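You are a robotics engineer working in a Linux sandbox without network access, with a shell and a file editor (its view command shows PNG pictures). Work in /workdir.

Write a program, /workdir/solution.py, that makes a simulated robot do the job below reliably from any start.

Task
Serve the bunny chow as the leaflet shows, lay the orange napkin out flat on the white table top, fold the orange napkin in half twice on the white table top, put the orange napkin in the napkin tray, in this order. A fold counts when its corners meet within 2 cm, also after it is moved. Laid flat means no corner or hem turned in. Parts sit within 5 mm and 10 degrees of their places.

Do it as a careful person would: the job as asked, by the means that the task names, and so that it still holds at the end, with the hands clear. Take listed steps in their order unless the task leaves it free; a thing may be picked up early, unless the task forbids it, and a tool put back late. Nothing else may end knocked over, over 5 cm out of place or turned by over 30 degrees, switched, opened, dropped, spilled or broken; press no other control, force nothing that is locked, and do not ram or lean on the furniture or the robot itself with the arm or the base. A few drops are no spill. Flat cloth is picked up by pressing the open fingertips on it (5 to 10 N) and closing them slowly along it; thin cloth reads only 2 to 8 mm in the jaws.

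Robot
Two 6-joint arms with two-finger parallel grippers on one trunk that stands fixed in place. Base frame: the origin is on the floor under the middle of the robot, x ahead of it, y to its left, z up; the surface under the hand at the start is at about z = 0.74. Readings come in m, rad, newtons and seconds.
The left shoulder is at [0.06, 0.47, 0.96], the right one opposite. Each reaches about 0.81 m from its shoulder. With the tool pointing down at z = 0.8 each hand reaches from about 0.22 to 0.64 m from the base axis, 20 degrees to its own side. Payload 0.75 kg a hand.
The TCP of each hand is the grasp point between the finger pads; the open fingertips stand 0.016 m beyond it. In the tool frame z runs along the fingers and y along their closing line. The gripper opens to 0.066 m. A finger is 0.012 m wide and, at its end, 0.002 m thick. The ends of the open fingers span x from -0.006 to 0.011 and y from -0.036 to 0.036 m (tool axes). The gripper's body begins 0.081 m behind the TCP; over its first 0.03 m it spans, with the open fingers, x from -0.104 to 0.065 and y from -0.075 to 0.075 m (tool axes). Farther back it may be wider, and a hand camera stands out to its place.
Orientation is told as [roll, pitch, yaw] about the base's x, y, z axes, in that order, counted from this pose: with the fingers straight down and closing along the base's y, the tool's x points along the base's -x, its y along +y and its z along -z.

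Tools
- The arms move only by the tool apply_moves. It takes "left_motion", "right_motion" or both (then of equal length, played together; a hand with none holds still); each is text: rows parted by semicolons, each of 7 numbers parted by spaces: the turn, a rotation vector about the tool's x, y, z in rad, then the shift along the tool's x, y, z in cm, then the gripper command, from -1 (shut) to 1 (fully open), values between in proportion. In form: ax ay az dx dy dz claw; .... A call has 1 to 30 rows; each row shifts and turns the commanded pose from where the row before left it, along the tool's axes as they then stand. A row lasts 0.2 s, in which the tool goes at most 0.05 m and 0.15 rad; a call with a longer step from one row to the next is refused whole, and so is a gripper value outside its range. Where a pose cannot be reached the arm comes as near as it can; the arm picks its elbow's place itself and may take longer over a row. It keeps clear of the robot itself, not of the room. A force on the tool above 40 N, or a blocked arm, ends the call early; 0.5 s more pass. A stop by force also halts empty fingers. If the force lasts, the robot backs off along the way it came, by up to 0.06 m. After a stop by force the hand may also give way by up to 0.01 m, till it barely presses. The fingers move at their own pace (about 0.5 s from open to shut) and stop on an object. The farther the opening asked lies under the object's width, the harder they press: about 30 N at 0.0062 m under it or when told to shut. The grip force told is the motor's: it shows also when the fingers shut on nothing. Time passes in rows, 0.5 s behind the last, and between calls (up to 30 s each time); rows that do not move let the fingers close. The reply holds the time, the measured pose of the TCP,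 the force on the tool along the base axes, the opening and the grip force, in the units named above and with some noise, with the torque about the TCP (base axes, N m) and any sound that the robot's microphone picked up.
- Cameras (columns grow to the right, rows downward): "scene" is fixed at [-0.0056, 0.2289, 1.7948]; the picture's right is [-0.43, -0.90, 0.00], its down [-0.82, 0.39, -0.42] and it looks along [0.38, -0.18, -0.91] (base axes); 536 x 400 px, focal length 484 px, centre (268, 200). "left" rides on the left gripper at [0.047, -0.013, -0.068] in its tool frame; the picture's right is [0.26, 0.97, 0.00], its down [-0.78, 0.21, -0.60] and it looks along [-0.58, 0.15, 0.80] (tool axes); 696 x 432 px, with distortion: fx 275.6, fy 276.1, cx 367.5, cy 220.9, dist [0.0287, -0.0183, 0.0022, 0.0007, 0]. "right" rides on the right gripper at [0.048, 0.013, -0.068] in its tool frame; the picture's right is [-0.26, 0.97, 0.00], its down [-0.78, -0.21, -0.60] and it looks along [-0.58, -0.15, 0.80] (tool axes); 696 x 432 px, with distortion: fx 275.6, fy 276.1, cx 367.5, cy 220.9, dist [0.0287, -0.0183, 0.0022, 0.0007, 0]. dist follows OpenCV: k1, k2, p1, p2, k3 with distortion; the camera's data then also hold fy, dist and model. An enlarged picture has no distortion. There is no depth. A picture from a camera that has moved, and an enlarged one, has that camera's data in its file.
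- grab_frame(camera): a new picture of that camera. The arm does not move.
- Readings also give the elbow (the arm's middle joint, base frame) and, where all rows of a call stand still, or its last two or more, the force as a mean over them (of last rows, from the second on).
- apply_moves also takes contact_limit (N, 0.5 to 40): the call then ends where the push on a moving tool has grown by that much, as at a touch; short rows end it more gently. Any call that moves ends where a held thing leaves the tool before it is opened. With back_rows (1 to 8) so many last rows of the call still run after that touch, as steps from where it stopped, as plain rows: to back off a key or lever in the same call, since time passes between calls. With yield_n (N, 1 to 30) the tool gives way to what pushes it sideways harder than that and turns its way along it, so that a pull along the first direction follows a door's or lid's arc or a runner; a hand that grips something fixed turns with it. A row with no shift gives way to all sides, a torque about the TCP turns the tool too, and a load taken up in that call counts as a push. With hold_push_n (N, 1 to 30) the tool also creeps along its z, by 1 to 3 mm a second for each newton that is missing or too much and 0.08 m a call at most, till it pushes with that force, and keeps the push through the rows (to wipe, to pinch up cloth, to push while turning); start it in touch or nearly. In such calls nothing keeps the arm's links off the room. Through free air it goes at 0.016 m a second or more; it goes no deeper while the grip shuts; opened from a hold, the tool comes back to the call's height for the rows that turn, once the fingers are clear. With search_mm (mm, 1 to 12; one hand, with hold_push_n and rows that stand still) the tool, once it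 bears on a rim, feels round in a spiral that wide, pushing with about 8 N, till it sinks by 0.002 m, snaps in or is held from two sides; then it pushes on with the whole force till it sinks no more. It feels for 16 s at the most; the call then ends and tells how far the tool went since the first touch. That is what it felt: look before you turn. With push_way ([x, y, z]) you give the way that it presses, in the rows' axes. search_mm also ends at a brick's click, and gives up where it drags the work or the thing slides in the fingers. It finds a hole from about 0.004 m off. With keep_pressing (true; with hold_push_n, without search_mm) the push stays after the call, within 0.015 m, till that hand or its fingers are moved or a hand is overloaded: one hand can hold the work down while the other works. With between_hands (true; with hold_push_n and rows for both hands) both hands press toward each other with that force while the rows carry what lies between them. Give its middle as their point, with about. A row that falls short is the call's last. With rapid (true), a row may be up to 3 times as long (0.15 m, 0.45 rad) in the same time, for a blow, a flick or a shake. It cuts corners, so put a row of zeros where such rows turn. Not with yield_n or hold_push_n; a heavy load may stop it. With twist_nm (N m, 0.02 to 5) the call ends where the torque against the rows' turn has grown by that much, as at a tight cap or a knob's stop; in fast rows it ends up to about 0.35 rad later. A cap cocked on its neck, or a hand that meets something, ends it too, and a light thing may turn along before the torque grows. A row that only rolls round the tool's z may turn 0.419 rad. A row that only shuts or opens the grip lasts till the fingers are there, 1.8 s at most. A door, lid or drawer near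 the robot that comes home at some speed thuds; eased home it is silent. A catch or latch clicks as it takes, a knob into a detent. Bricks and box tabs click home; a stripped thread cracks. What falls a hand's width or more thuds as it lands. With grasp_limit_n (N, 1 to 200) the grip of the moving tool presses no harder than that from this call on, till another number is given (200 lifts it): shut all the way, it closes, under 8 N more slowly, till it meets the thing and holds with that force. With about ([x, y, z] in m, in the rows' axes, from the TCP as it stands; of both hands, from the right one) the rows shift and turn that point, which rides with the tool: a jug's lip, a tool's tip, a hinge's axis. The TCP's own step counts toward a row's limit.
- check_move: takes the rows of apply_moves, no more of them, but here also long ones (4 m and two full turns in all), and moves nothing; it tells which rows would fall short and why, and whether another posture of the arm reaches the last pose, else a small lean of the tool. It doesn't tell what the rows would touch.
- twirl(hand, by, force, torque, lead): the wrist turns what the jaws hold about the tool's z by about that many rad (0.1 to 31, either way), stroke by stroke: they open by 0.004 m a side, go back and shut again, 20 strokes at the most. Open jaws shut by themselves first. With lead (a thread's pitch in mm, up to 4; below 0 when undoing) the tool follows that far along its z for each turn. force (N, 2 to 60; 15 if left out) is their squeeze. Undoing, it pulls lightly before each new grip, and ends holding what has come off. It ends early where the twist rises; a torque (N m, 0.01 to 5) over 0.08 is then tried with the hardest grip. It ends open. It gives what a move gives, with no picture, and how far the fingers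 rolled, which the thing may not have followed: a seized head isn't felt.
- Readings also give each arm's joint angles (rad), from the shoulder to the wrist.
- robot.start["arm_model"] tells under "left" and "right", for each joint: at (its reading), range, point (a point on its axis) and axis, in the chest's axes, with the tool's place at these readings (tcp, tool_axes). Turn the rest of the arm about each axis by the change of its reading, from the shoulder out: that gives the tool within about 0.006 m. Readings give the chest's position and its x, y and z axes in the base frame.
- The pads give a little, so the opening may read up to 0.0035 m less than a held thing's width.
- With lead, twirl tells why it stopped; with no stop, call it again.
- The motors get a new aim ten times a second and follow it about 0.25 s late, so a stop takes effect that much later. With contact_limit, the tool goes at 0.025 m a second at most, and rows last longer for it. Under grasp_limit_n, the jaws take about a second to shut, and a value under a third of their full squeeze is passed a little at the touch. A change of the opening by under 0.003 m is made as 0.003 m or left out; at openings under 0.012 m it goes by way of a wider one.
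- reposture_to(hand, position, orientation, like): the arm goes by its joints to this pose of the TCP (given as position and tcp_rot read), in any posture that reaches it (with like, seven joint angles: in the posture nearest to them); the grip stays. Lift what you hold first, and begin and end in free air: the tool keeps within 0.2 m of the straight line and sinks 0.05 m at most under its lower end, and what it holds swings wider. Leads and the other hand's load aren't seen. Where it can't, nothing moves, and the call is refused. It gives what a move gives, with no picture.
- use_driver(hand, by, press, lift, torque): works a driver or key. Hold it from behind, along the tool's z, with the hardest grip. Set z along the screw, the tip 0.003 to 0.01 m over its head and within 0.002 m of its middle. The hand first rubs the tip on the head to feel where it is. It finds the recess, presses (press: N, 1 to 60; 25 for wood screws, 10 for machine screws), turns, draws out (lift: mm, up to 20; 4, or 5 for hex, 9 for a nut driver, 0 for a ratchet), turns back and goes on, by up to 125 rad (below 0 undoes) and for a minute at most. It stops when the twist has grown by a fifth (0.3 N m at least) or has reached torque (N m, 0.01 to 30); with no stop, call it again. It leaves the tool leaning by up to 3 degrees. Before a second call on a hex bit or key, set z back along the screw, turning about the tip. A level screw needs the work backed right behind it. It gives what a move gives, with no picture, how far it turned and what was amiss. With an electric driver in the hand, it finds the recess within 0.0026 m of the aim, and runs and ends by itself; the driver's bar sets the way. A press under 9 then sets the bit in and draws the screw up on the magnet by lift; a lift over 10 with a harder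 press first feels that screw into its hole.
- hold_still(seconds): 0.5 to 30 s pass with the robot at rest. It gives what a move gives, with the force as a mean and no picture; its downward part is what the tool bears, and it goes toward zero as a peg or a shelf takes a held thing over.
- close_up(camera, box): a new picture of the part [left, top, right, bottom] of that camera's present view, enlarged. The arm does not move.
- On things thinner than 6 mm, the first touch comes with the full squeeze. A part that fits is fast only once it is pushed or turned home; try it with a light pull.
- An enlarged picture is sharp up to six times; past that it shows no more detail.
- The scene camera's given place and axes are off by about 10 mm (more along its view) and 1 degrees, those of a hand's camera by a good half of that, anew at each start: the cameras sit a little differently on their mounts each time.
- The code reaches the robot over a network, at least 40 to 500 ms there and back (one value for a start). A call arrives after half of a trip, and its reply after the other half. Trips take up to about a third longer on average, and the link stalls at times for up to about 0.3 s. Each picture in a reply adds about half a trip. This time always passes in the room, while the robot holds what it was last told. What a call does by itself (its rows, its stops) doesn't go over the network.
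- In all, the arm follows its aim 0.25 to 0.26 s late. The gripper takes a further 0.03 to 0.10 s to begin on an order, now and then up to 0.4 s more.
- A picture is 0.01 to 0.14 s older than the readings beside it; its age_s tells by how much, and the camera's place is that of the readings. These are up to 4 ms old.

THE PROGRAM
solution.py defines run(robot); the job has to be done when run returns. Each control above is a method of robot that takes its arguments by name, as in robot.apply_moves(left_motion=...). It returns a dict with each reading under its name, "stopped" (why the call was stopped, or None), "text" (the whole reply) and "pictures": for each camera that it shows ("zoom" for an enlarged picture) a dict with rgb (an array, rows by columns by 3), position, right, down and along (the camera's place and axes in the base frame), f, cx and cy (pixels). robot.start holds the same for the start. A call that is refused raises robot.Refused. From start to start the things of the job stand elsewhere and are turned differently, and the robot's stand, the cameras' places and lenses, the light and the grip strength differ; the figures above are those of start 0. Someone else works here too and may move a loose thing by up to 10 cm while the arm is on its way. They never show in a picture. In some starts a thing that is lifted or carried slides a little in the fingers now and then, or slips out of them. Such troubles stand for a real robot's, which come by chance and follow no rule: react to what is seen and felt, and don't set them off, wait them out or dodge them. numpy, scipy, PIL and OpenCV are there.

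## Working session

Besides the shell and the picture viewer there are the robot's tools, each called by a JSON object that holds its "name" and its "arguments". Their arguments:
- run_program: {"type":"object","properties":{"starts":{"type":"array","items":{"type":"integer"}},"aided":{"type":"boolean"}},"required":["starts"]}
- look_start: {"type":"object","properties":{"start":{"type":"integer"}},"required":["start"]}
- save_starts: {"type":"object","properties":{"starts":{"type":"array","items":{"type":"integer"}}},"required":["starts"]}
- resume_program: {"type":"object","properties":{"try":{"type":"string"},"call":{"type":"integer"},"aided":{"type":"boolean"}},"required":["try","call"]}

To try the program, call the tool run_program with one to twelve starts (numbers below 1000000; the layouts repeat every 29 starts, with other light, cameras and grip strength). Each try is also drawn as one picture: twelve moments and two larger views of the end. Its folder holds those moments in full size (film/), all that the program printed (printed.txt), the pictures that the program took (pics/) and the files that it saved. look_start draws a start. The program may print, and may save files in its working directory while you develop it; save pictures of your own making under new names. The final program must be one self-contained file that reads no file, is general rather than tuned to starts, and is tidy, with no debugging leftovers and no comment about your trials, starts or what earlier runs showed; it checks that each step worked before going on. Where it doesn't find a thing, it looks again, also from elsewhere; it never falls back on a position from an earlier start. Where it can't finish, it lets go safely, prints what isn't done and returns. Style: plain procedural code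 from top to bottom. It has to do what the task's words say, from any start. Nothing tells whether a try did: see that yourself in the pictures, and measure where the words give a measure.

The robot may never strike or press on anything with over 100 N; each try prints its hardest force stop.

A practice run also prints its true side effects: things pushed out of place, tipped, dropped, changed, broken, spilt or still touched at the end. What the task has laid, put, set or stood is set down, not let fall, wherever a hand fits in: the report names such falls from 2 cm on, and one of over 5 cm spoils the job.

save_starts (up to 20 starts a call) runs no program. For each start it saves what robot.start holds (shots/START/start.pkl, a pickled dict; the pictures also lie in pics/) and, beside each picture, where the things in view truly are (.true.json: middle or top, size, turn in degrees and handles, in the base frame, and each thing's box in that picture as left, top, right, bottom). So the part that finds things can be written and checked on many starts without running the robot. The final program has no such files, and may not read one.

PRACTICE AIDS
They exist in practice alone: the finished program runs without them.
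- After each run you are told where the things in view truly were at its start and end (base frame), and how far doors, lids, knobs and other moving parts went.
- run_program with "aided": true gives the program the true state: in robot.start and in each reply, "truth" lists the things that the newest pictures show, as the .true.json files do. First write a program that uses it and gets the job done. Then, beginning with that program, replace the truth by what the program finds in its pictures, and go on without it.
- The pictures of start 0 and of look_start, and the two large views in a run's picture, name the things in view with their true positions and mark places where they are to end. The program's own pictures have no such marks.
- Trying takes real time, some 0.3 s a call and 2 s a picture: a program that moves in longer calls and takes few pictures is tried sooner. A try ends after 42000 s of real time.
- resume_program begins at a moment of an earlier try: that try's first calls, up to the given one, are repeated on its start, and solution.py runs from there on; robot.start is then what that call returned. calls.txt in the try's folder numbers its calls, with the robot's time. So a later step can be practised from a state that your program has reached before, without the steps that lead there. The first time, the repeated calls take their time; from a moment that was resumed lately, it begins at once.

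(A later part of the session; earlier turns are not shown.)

View /workdir/v/a.png

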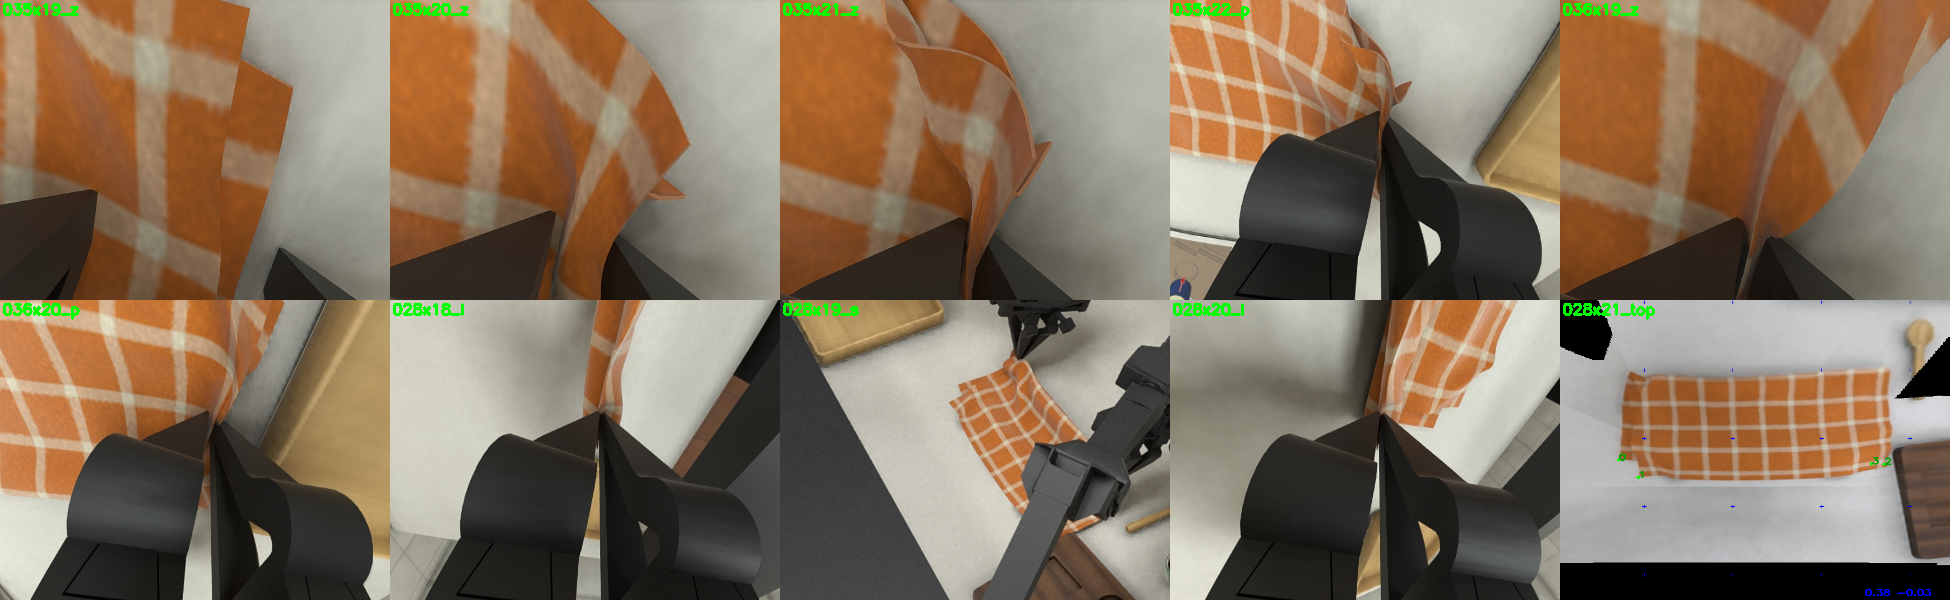

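```bash
cd /workdir && ls && wc -l src/*.py && cat src/p1_arms.py
```

```text
D0.pkl
D15.pkl
D17.pkl
D8.pkl
__pycache__
build.sh
cal.py
cams4.pkl
dev_hooks.py
dv.py
e1.py
e10.py
e11.py
e12.py
e13.py
e14.py
e15.py
e16.py
e2.py
e3.py
e4.py
e5.py
e6.py
e7.py
e8.py
e9.py
ex.py
ex_cloth.py
lay.py
lib.py
lv.py
m.sh
mont.py
off.py
pics
runs
shots
show.sh
solution.py
src
start0
t1.py
t10.py
t11.py
t12.py
t13.py
t14.py
t15.py
t16.py
t17.py
t18.py
t19.py
t2.py
t20.py
t21.py
t22.py
t23.py
t24.py
t25.py
t26.py
t27.py
t3.py
t4.py
t4b.py
t5.py
t6.py
t7.py
t8.py
t9.py
v
xl.py
  285 src/p1_arms.py
  460 src/p2_sight.py
  165 src/p3_survey.py
  125 src/p4_room.py
  441 src/p5_serve.py
   72 src/p6_board.py
  242 src/p7_napkin.py
   85 src/p8_fold.py
 1875 total
"""Serve the bunny chow, spread the napkin, fold it twice and put it in its tray.

Lengths are in metres, angles in radians.  A pose of a hand is
[x, y, z, roll, pitch, yaw], with x, y, z the point between its fingertips.
"""
import cv2
import numpy as np
from scipy import ndimage
from scipy.optimize import least_squares
from scipy.spatial.transform import Rotation

HANDS = ("left", "right")
SIDE = {"left": 1.0, "right": -1.0}
TABLE = 0.74
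OPENING = 0.066
TIP = np.array([0.0035, 0.0, 0.016])
DOWN = np.diag([-1.0, 1.0, -1.0])
FLANGE = np.array([[0.0, 0.0, 1.0], [0.0, 1.0, 0.0], [-1.0, 0.0, 0.0]])
UPPER_ARM, ELBOW_BEND, FOREARM, WRIST = np.hypot(0.3, 0.06), np.arctan2(0.06, 0.3), 0.3, 0.2
JOINT_LOW = np.array([-2.9, -1.7, 0.2, -2.0, 0.22, -2.9])
JOINT_HIGH = np.array([2.9, 1.15, 2.95, 2.0, 2.1, 2.9])
# A first guess of how far each joint trails its command when it runs backward and forward.
TRAIL = np.array([[-0.002, -0.015, -0.008, -0.002, -0.005, -0.002], [0.002, 0.0, 0.0, 0.002, 0.0, 0.002]])

JOB = {}     # the robot, its last reply and the steps that are done
ARM = {}     # for each hand: its calibration and what it was last told
PLACE = {}   # for each thing: [x, y, yaw], as last seen
LEVEL = {}   # for each thing that is not on the table top itself: the height of its underside


# ---------------------------------------------------------------- geometry

def turn(axis, angle):
    """Rotation matrices about the x (0), y (1) or z (2) axis."""
    angle = np.asarray(angle, float)
    i, j = (axis + 1) % 3, (axis + 2) % 3
    m = np.zeros(angle.shape + (3, 3))
    m[..., axis, axis] = 1.0
    m[..., i, i] = m[..., j, j] = np.cos(angle)
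    m[..., j, i] = np.sin(angle)
    m[..., i, j] = -np.sin(angle)
    return m


def spin(vector):
    return Rotation.from_rotvec(vector).as_matrix()


def spin_of(matrix):
    return Rotation.from_matrix(matrix).as_rotvec()


def wrap(angle, period=2 * np.pi):
    return (angle + period / 2) % period - period / 2


def length(v):
    return np.linalg.norm(v, axis=-1)


def unit(v):
    return v / np.maximum(length(v), 1e-9)[..., None]


def heading(v):
    return np.arctan2(v[..., 1], v[..., 0])


def way(angle):
    return np.stack([np.cos(angle), np.sin(angle)], -1)


def at_height(xy, z):
    xy = np.asarray(xy, float)[..., :2]
    return np.concatenate([xy, np.broadcast_to(z, xy.shape[:-1])[..., None]], -1)


def attitude(pose):
    """The tool's axes (as columns) at these poses."""
    return turn(2, pose[..., 5]) @ turn(1, pose[..., 4]) @ turn(0, pose[..., 3]) @ DOWN


def make_pose(hand, point, axes):
    """The pose with this point and these axes, its yaw on the turn the wrist can take."""
    pose = np.r_[point, Rotation.from_matrix(axes @ DOWN).as_euler("xyz")]
    outward = bearing(hand, point)
    pose[5] = outward + wrap(pose[5] - outward)
    return pose


def raised(pose, by):
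    return pose + np.array([0, 0, by, 0, 0, 0])


def other(hand):
    return "right" if hand == "left" else "left"


# ---------------------------------------------------------------- arms

def bearing(hand, point):
    return heading(np.asarray(point)[..., :2] - ARM[hand]["shoulder"][:2])


def forward(hand, q):
    """TCP and tool axes for these joint angles."""
    waist = turn(2, q[..., 0])
    upper = waist @ turn(1, q[..., 1] + ELBOW_BEND)
    fore = waist @ turn(1, q[..., 1] + q[..., 2] - np.pi / 2)
    axes = fore @ turn(0, q[..., 3]) @ turn(1, q[..., 4]) @ turn(0, q[..., 5]) @ FLANGE
    tcp = UPPER_ARM * upper[..., 2] + FOREARM * fore[..., 0] + WRIST * axes[..., 2]
    return ARM[hand]["shoulder"] + tcp, axes


def inverse(hand, tcp, axes, longest=UPPER_ARM + FOREARM - 1e-4):
    """Joint angles, elbow up; a pose beyond reach gives the arm stretched towards it."""
    w = tcp - WRIST * axes[..., 2] - ARM[hand]["shoulder"]
    span = np.minimum(length(w), longest)
    rise = np.arctan2(length(w[..., :2]), w[..., 2])
    upper = rise - np.arccos((UPPER_ARM ** 2 + span ** 2 - FOREARM ** 2) / (2 * UPPER_ARM * span))
    fore = np.arctan2(UPPER_ARM * np.cos(upper) - span * np.cos(rise),
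                      span * np.sin(rise) - UPPER_ARM * np.sin(upper))
    m = np.swapaxes(turn(2, heading(w)) @ turn(1, fore), -1, -2) @ axes @ FLANGE.T
    return np.stack([heading(w), upper - ELBOW_BEND, fore - upper + ELBOW_BEND + np.pi / 2,
                     np.arctan2(m[..., 1, 0], -m[..., 2, 0]), np.arccos(np.clip(m[..., 0, 0], -1, 1)),
                     np.arctan2(m[..., 0, 1], m[..., 0, 2])], -1)


def joints_for(hand, pose):
    """The joint readings at which the fingertips truly are at this pose."""
    fault, axes = ARM[hand]["fault"], attitude(pose)
    return inverse(hand, pose[..., :3] - axes @ TIP - fault[6:9], axes, 0.602) - fault[:6]


def true_tool(hand, q, fault):
    """True TCP and axes at these readings.  A fault holds the six joint offsets,
    the shift of the arm's foot, and the shift and turn of the hand's camera."""
    tcp, axes = forward(hand, q + fault[:6])
    return tcp + fault[6:9], axes


def reachable(hand, pose):
    q = joints_for(hand, pose)
    bend = q[..., 2] + ARM[hand]["fault"][2]
    return ((q > JOINT_LOW) & (q < JOINT_HIGH)).all(-1) & (bend > 0.46)


def read_tool(hand, reply):
    angles = np.r_[0.0, 0.0, 0.0, reply[hand + "_tcp_rot"]]
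    return np.array(reply[hand + "_position"], float), attitude(angles)


def read_joints(hand):
    return inverse(hand, *read_tool(hand, JOB["reply"]))


def where(hand):
    """The pose at which the fingertips are now."""
    tcp, axes = true_tool(hand, read_joints(hand), ARM[hand]["fault"])
    return make_pose(hand, tcp + axes @ TIP, axes)


def gap(hand):
    return JOB["reply"][hand + "_finger_gap"]


def begin(robot):
    for state in (JOB, ARM, PLACE, LEVEL):
        state.clear()
    JOB.update(robot=robot, reply=robot.start, done=[])
    for hand in HANDS:
        tcp, axes = read_tool(hand, robot.start)
        picture = robot.start["pictures"][hand]
        shoulder = np.add(robot.start["chest position"], robot.start["arm_model"][hand]["point"][1])
        ARM[hand] = dict(shoulder=shoulder, fault=np.zeros(15), lead=np.zeros(6), trail=TRAIL.copy(), aim=(tcp, axes),
                         opening=gap(hand), white=None, drifted=False,
                         mount=(axes.T @ (picture["position"] - tcp), axes.T @ camera_axes(picture)))
        ARM[hand]["goal"] = where(hand)


def learn_trail(hand, commands, before):
    """Note how far the joints that ran in this move trail their commands."""
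    q = read_joints(hand)
    last_step = commands[-1] - commands[max(len(commands) - 4, 0)]
    for trail, sign in zip(ARM[hand]["trail"], (-1, 1)):
        ran = (sign * (q - before) > 0.008) & (sign * last_step > 0.003)
        trail += 0.35 * np.clip(commands[-1] - q - trail, -0.015, 0.015) * ran


def play(paths, **options):
    """Run rows of [pose, opening] for one or both hands.  True if nothing stopped them."""
    count = max(len(path) for path in paths.values())
    for first in range(0, count, 30):
        motions, commands = {}, {}
        for hand, path in paths.items():
            arm = ARM[hand]
            part = np.asarray(path)[np.minimum(np.arange(first, min(first + 30, count)), len(path) - 1)]
            commands[hand] = np.vstack([inverse(hand, *arm["aim"]), joints_for(hand, part[:, :6]) + arm["lead"]])
            aims = [arm["aim"], *zip(*forward(hand, commands[hand][1:]))]
            rows = [np.r_[spin_of(a.T @ b), a.T @ (q - p) * 100, np.clip(2 * opening / OPENING - 1, -1, 1)]
                    for (p, a), (q, b), opening in zip(aims, aims[1:], part[:, 6])]
            motions[hand + "_motion"] = ";".join(" ".join("%.5f" % v for v in row) for row in rows)
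            arm.update(aim=aims[-1], goal=part[-1, :6], opening=part[-1, 6])
        before = {hand: read_joints(hand) for hand in paths}
        reply = JOB["reply"] = JOB["robot"].apply_moves(**motions, **options)
        for hand in paths:
            if reply["stopped"] or "hold_push_n" in options or any(key.startswith(hand + " hand") for key in reply):
                ARM[hand].update(aim=read_tool(hand, reply), goal=where(hand), lead=np.zeros(6), drifted=True)
            else:
                learn_trail(hand, commands[hand], before[hand])
        if reply["stopped"]:
            return False
    return True


def line(start, end, count, opening):
    """Rows from one pose to another that set off and arrive gently."""
    s = np.arange(1, count + 1) / count
    s = 0.5 * s + 0.25 * (1 - np.cos(np.pi * s))
    return np.c_[start + s[:, None] * (end - start), np.full(count, opening)]


def glide(routes, pace=0.03, opening=None, fine=False, **options):
    """Take the hands together through their lists of poses, by pace per row.
    A fine move keeps the lead that was learnt against the joints' friction."""
    routes = {hand: np.vstack([ARM[hand]["goal"], route]) for hand, route in routes.items()}
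    paths = {hand: [] for hand in routes}
    for leg in range(max(len(route) for route in routes.values()) - 1):
        ends = {hand: route[np.minimum([leg, leg + 1], len(route) - 1)] for hand, route in routes.items()}
        count = max(max(length(b[:3] - a[:3]) / pace, length(b[3:] - a[3:]) / min(0.1, 5 * pace))
                    for a, b in ends.values())
        for hand, (a, b) in ends.items():
            width = ARM[hand]["opening"] if opening is None else opening
            paths[hand].extend(line(a, b, int(count) + 1, width))
    if not fine:
        for hand in routes:
            ARM[hand]["lead"] = np.zeros(6)
    return play(paths, **options)


def creep(poses, pace=0.008):
    """A short, exact move: the command runs ahead of each joint by as much as that joint will trail it."""
    for hand, pose in poses.items():
        arm, q = ARM[hand], read_joints(hand)
        to_go, lag = joints_for(hand, pose) - q, inverse(hand, *arm["aim"]) - q
        back, forth = 0.7 * arm["trail"] + 0.3 * arm["trail"].mean(0)
        lead = np.where(to_go > 0.0015, np.maximum(lag, forth), np.where(to_go < -0.0015, np.minimum(lag, back), lag))
        arm["lead"] = np.clip(lead, -0.06, 0.06)
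    return glide(poses, pace, fine=True)


def trim(hands, within, tries=3):
    """Correct these hands sideways, at the height they have got to."""
    for _ in range(tries):
        misses = {hand: where(hand) - ARM[hand]["goal"] for hand in hands}
        astray = {hand: raised(ARM[hand]["goal"], miss[2]) for hand, miss in misses.items()
                  if length(miss[:2]) > within or length(wrap(miss[3:])) > 0.02}
        if not astray:
            return
        creep(astray)


def renew_aim(hand):
    """After a touch the commanded pose is known only roughly: set it anew, in free air."""
    arm = ARM[hand]
    if arm["drifted"]:
        tcp, axes = arm["aim"]
        try:
            JOB["reply"] = JOB["robot"].reposture_to(
                hand=hand, position=tcp.tolist(), like=JOB["reply"][hand + "_joint angles"],
                orientation=Rotation.from_matrix(axes @ DOWN).as_euler("xyz").tolist())
            arm["drifted"] = False
        except JOB["robot"].Refused:
            pass


def set_opening(hands, opening, rows=1, **options):
    """Move the fingers to this opening in so many rows, with the hands still."""
    steps = np.arange(1, rows + 1) / rows
    return play({hand: [np.r_[ARM[hand]["goal"], gap(hand) + s * (opening - gap(hand))] for s in steps]
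                 for hand in hands}, **options)


def rest_pose(hand):
    return np.array([0.3, 0.46 * SIDE[hand], 1.0, 0.0, 0.0, 0.0])
```

```bash
cd /workdir && cat src/p7_napkin.py src/p8_fold.py
```

```text
# ---------------------------------------------------------------- seeing the napkin

def cloth_map(views, middle, radius, step):
    """A grid of points on the table, and how much each looks like the napkin; NaN where it is not seen."""
    points = at_height(grid(middle - radius, middle + radius, step), TABLE + 0.002)
    like = from_above(views, [likeness(view, "cloth") for view in views], points)
    for name in ("board", "tray"):
        like[distance_to(name, points)[0] < 0.004] = 0.0
    return points[..., :2], like


def find_corners(views, middle, radius, step=0.002):
    """Square corners of the cloth that lie flat on the table, as rows of [x, y, the way inward, score]."""
    half = int(0.04 / step)
    points, like = cloth_map(views, middle, radius + half * step, step)
    like, points = np.nan_to_num(like, nan=0.5), points[half:-half, half:-half]
    offsets, angles, scores = grid((-half * step,) * 2, ((half + 0.5) * step,) * 2, step), np.arange(0, 2 * np.pi, 0.08), []
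    for angle in angles:
        u, v = offsets @ way(angle - np.pi / 4), offsets @ way(angle + np.pi / 4)
        zones = [(like, (np.minimum(u, v) > 0.001) & (np.maximum(u, v) < 0.009))]
        for across, along in ((u, v), (v, u)):
            zones += [(image, (np.abs(across - side) < 0.002) & (np.abs(along - 0.018) < 0.018)) for image, side in ((like, 0.003), (1 - like, -0.003))]
        scores.append(np.prod([cv2.matchTemplate(image, (zone / zone.sum()).astype(np.float32), cv2.TM_CCORR) for image, zone in zones], 0))
    best, inward = np.max(scores, 0), angles[np.argmax(scores, 0)]
    peaks = (best == ndimage.maximum_filter(best, half)) & (best > 0.3)
    return np.c_[points[peaks], inward[peaks], best[peaks]][np.argsort(-best[peaks])]


def see_napkin():
    """Look down on the napkin until all of its outline has been seen.  Gives the pictures, or None."""
    for shift in (None, 0.03, -0.04):
        if shift or JOB["cloth"] is None:
            for hand in HANDS:
                travel(hand, overview_poses(hand, (shift or 0.0) * SIDE[hand])[0])
            JOB["cloth"] = find_cloth(overview(HANDS, shift or 0.0), (0.15, -0.4), (0.8, 0.7))
        if JOB["cloth"] is None:
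            continue
        middle = (JOB["cloth"].min(0) + JOB["cloth"].max(0)) / 2
        views, targets = [], [middle + [0.06, -0.03], middle + [-0.06, 0.0]]
        while targets and len(views) < 5:
            views.append(look_at("left", targets.pop(), 0.35))
            JOB["cloth"] = find_cloth(views, middle - 0.3, middle + 0.3, 0.002)
            if JOB["cloth"] is not None and not targets:
                around = JOB["cloth"] + 0.012 * unit(JOB["cloth"] - JOB["cloth"].mean(0))
                hidden = np.isnan(from_above(views, [likeness(view, "table") for view in views], at_height(around[None], TABLE))[0])
                targets = [around[hidden][hidden.sum() // 2]] if hidden.sum() > 2 else []
        if JOB["cloth"] is not None:
            return views
    return None


DIAGONALS = np.pi / 4 + np.arange(4) * np.pi / 2


def cloth_box():
    """The middle and the turn of the smallest rectangle around the napkin."""
    middle, _, degrees = cv2.minAreaRect((JOB["cloth"] * 1000).astype(np.float32))
    return np.r_[np.array(middle) / 1000, wrap(np.radians(degrees), np.pi / 2)]


def cloth_share():
    """The share of its full area that the napkin covers."""
    return cv2.contourArea((JOB["cloth"] * 1000).astype(np.float32)) / (1000 * NAPKIN) ** 2


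def spread_corners(views):
    """The corners of the spread napkin: far left, near left, near right, far right.
    For one that is turned in, the middle of the fold stands in with a score of 0."""
    box = cloth_box()
    found, corners = find_corners(views, box[:2], 0.24), []
    for outward in box[2] + DIAGONALS:
        out, aside = own_frame(np.r_[box[:2], outward], JOB["cloth"]).T
        tip = JOB["cloth"][out.argmax()]
        near = found[(length(found[:, :2] - tip) < 0.016) & (np.abs(wrap(found[:, 2] - outward - np.pi)) < 0.5)]
        corners.append(near[0] if len(near) else np.r_[JOB["cloth"][(out - 0.25 * np.abs(aside)).argmax()], outward + np.pi, 0.0])
    return np.array(corners)


def corner_pair(views):
    """Two corners that seem to be the ends of the far hem, by hand, or None."""
    if cloth_share() > 0.6:
        return dict(zip(HANDS, spread_corners(views)[[0, 3]]))
    found = find_corners(views, JOB["cloth"].mean(0), 0.24)[:8]
    pairs = [(a[3] + b[3] + 6 * min(length(a[:2] - b[:2]), 0.24) + a[1] - b[1] + a[0] + b[0], i, j)
             for i, a in enumerate(found) for j, b in enumerate(found) if a[1] > b[1] and 0.13 < length(a[:2] - b[:2]) < NAPKIN + 0.02]
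    return dict(zip(HANDS, found[list(max(pairs)[1:])])) if pairs else None


# ---------------------------------------------------------------- handling the napkin

PINCH, WIDE_PINCH = 0.036, 0.064
LEAN = -0.45


def cloth_pose(hand, point, height, yaw, opening=0.0, lean=0.0):
    """The pose nearest to this lean that reaches this point with this yaw, and its cost.  For a pinch, the fingertips are level."""
    angles = combinations(np.arange(-0.9, 0.91, 0.075) if opening < PINCH / 2 else [0.0], np.arange(-0.9, 0.91, 0.075), [yaw])
    poses = unwound(hand, np.c_[np.tile(at_height(point, TABLE + height), (len(angles), 1)), angles])
    cost = awkwardness(hand, poses, np.full(len(poses), opening), ["heap"]) + (angles[:, :2] - [0, lean]) ** 2 @ [4 + 800 * opening, 4]
    return poses[cost.argmin()], cost.min()


def holds(hands):
    return all(gap(hand) > 0.001 for hand in hands)


def pinch(poses, opening=PINCH, force=7.0):
    """Press the open fingertips on the cloth and close them slowly along it.  True if all hands hold it."""
    glide({hand: raised(pose, 0.04) for hand, pose in poses.items()}, pace=0.015, opening=opening, grasp_limit_n=200)
    lower(poses, [0.022, 0.01, 0.003])
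    press(poses, force, 0.012)
    print('   touch', [(((where(h) - poses[h]) * 1e3).round(1)[:3], round(push_felt(h), 1)) for h in poses], end='')
    set_opening(poses, 0.013, int(opening / 0.008) + 1)
    for _ in range(4):
        set_opening(poses, 0.0)
        if all(JOB["reply"][hand + "_grasp_force"] > 15 for hand in poses):
            break
    print(' gap', [gap(h) for h in poses])
    return holds(poses)


def lift_off(hands, height=0.07):
    glide({hand: raised(where(hand), height) for hand in hands}, pace=0.015)
    for hand in hands:
        renew_aim(hand)


def smooth_down(poses, shift=(0.0, 0.0)):
    """Set the pinched cloth down, and stroke the pinch flat with the fingers, which open as the hands go on by this shift."""
    lower(poses, [0.014, 0.003])
    press(poses, 4.0, 0.012)
    steps = np.linspace(0.3, 1, 7)[:, None]
    play({hand: np.r_[ARM[hand]["goal"], 0.0] + steps * np.r_[shift, 0, 0, 0, 0, PINCH + 0.008] for hand in poses})
    lift_off(poses)


def hover(poses):
    """Bring the open hands over these poses; a hand that has none goes out of the way."""
    for hand in HANDS:
        if hand not in poses:
            park(hand)
    for hand in sorted(poses, key=lambda hand: abs(ARM[hand]["goal"][1])):
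        travel(hand, raised(backed(poses[hand], 0.06), 0.02), OPENING, skip=["heap"])


def closer_corner(hand, corner):
    """A corner as this hand's own camera shows it; the corner as given if only cloth is seen there, else None."""
    view = look(hand)
    found = find_corners([view], corner[:2], 0.02)
    if len(found) and found[0, 3] > 0.45 and abs(wrap(found[0, 2] - corner[2])) < 0.5:
        print('   corner', hand, (found[0] - corner).round(3))
        return found[0]
    like = np.nan_to_num(cloth_map([view], corner[:2] + 0.03 * way(corner[2]), 0.01, 0.002)[1], nan=1.0).mean()
    print('   no corner', hand, like, found[:1])
    return corner if like > 0.5 else None


def corner_pose(hand, corner):
    """The pose and cost of a pinch at this corner whose ridge runs about along the hem to the other hand."""
    hem, side = corner[2] + SIDE[hand] * np.pi / 4, corner[2] - SIDE[hand] * np.pi / 4
    plans = []
    for twist in np.arange(-0.6, 0.61, 0.15):
        inset = np.array([0.013, 0.005]) + PINCH / 2 * np.abs([np.sin(twist), np.cos(twist)])
        pose, cost = cloth_pose(hand, corner[:2] + inset @ way(np.array([hem, side])), 0.0, hem + twist, PINCH, LEAN)
        plans.append((pose, cost + 4 * abs(twist)))
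    return min(plans, key=lambda plan: plan[1])


def stroke(start, shift, hands=HANDS):
    """Press the shut fingertips on the cloth and slide it along the table."""
    plans = []
    for hand in hands:
        yaw = bearing(hand, start + shift / 2)
        (first, first_cost), (last, last_cost) = (cloth_pose(hand, point, 0.0, yaw) for point in (start, start + shift))
        plans.append((first_cost + last_cost, hand, first, last))
    cost, hand, first, last = min(plans, key=lambda plan: plan[0])
    print('   stroke', hand, cost, first, last)
    if cost < 100:
        hover({hand: first})
        glide({hand: raised(first, 0.04)}, pace=0.015, opening=0.0)
        lower({hand: first}, [0.022, 0.01, 0.003])
        press([hand], 4.0, 0.012)
        glide({hand: raised(last, 0.003)}, pace=0.008, fine=True)
        print('   stroked', (where(hand) - last).round(4), push_felt(hand))
        lift_off([hand])


# How the left and the right hand stand on a line of cloth between them: each one's yaw and lean.
STANCE = {"spread": ((-np.pi / 2, LEAN), (np.pi / 2, LEAN)),
          "first fold": ((np.pi / 2, 0.0), (np.pi / 2, 0.0)),
          "second fold": ((np.pi / 2, 0.3), (np.pi / 2, -0.6))}


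def pair_poses(stance, place, span, ahead, height, opening=0.0):
    """Both hands at the ends of a line that runs across this place, so far ahead of it."""
    return {hand: cloth_pose(hand, laid([ahead, SIDE[hand] * span / 2], place), height, place[2] + yaw, opening, lean)[0]
            for hand, (yaw, lean) in zip(HANDS, STANCE[stance])}


def glide_pair(route, pace=0.015):
    glide({hand: [poses[hand] for poses in route] for hand in HANDS}, pace)


def hands_span():
    return length(where("left")[:2] - where("right")[:2])


def stretch(stance, place, span, ahead, height):
    """Part the hands until the cloth between them holds them back.  Gives the span at which it is just taut."""
    for span in np.arange(span + 0.01, 0.33, 0.01):
        creep(pair_poses(stance, place, span, ahead, height))
        if span - hands_span() > 0.004 or not holds(HANDS):
            break
    return hands_span() - 0.004


def hang_and_lay():
    """Lift the napkin by the two corners in hand, let it hang free and draw it down onto its place."""
    place, span = np.r_[JOB["spot"], 0.0], min(0.22, hands_span())
    glide_pair([{hand: raised(where(hand), 0.04) for hand in HANDS}, pair_poses("spread", place, span, -0.11, 0.31)], 0.02)
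    span = stretch("spread", place, span, -0.11, 0.31)
    print('   span', span, [gap(h) for h in HANDS]); nap()
    glide_pair([pair_poses("spread", place, span, ahead, height)
                for ahead, height in ((-0.163, 0.29), (-0.078, 0.188), (0.022, 0.104), (0.122, 0.02))], 0.02); nap()
    smooth_down(pair_poses("spread", place, span, 0.122, 0.0, PINCH / 3), (0.022, 0.0))
    JOB["cloth"] = JOB["spot"] + circle(0.1)


def take_corners(corners):
    """Pinch these corners, each with its hand.  True if both are held."""
    hover({hand: corner_pose(hand, corners[hand])[0] for hand in HANDS})
    seen = {hand: closer_corner(hand, corners[hand]) for hand in HANDS}
    if any(corner is None for corner in seen.values()):
        return False
    poses = {hand: corner_pose(hand, seen[hand])[0] for hand in HANDS}
    print('   take', poses)
    if pinch(poses):
        return True
    smooth_down(poses)
    return False


# ---------------------------------------------------------------- folding

def own_corners(hand, corners):
    """These corners, measured anew with the camera of the hand that is to work by them."""
    view = look_at(hand, corners[:, :2].mean(0), 0.33)
    found = [find_corners([view], corner[:2], 0.012, 0.001) for corner in corners]
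    print('   own', hand, [(f[0] - c).round(3) if len(f) else None for f, c in zip(found, corners)])
    return np.array([seen[0] if len(seen) else corner for seen, corner in zip(found, corners)])


def pinch_line(stance, place, span, opening, force):
    """Pinch both ends of the line across this place.  True if both hands hold it."""
    poses = pair_poses(stance, place, span, 0.0, 0.0, opening)
    print('   line', poses)
    hover(poses)
    if pinch(poses, opening, force):
        nap('pinched')
        return True
    smooth_down(poses)
    return False


def lay_double(stance, place, span, sign):
    """Lay the two hanging halves down together on this place, the fold leading forward (1) or backward (-1)."""
    glide_pair([pair_poses(stance, place, span, -0.085 * sign, 0.175)]); nap('hang'); snap('hang', at=[*place[:2], .8], rad=.22)
    glide_pair([pair_poses(stance, place, span, sign * (0.16 * np.sin(f) - 0.085), 0.012 + 0.125 * np.cos(f)) for f in np.linspace(0, np.pi / 2, 5)]); nap('down')
    snap('down', at=[*place[:2], .8], rad=.22)
    set_opening(HANDS, 0.02, 2)
    glide_pair([pair_poses(stance, place, span, 0.09 * sign, 0.012)], 0.012)
    lift_off(HANDS)
    JOB["cloth"] = place[:2] + circle(0.1)


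def first_fold(corners):
    """Pinch both ends of the middle line, lift until the halves hang side by side, turn them and lay them down."""
    left, right = (own_corners(hand, side)[:, :2].mean(0) for hand, side in zip(HANDS, (corners[:2], corners[2:])))
    line_place, span = np.r_[(left + right) / 2, heading(left - right) - np.pi / 2], length(left - right) - 0.044
    line_place[:2] += 0.004 * way(line_place[2])
    if not pinch_line("first fold", line_place, span, PINCH, 7.0):
        return False
    place = np.array([max(JOB["edge"] + 0.175, 0.37), 0.01, -1.35])
    glide_pair([pair_poses("first fold", line_place + s * (place - line_place), span, 0.0, height) for s, height in ((0, 0.06), (0, 0.175), (0.33, 0.175), (0.67, 0.175), (1, 0.175))])
    lay_double("first fold", place, span, -1)
    return True


def second_fold(corners):
    """Pinch both layers at both ends of the strip's middle line, lift until the halves hang side by side, and lay them down."""
    hem = corners[[3, 2], :2]
    facing = heading(hem[0] - hem[1])
    line_place, span = np.r_[hem.mean(0) + 0.072 * way(facing + np.pi / 2), facing], 0.098
    if not pinch_line("second fold", line_place, span, WIDE_PINCH, 13.0):
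        return False
    place = np.array([max(JOB["edge"] + 0.125, 0.335), line_place[1], 0.35])
    glide_pair([pair_poses("second fold", line_place, span, 0.0, height) for height in (0.06, 0.175)])
    lay_double("second fold", place, span, 1)
    return True


def carry_to_tray():
    """Take the folded napkin by its last fold, draw it over the tray's rim and lay it down inside."""
    hand = "left"
    measure(look_at(hand, PLACE["tray"], 0.3), "tray", 0.14)
    box = cloth_box()
    reach = own_frame(box, JOB["cloth"])
    edge = np.median(reach[(np.abs(reach[:, 0]) < 0.02) & (reach[:, 1] > 0), 1])
    pose, cost = cloth_pose(hand, laid([0.0, edge - 0.012], box), 0.0, box[2], 0.05)
    print('   carry', pose, cost, PLACE['tray'])
    hover({hand: pose})
    if not pinch({hand: pose}, 0.05, 8.0):
        smooth_down({hand: pose})
        return False
    nap('pinched')
    tray = np.r_[PLACE["tray"][:2], wrap(PLACE["tray"][2], np.pi / 2)]

    def over(ahead, height):
        return cloth_pose(hand, laid([0.0, ahead], tray), height, tray[2])[0]

    glide({hand: [raised(pose, 0.05), over(-0.1, 0.07)]}, pace=0.015); nap('rim'); snap('rim', at=[*tray[:2], .76], rad=.22)
    glide({hand: [over(0.03, 0.05), over(0.055, 0.018)]}, pace=0.015); nap('in')
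    set_opening([hand], 0.024, 2)
    lift_off([hand])
    return True
```

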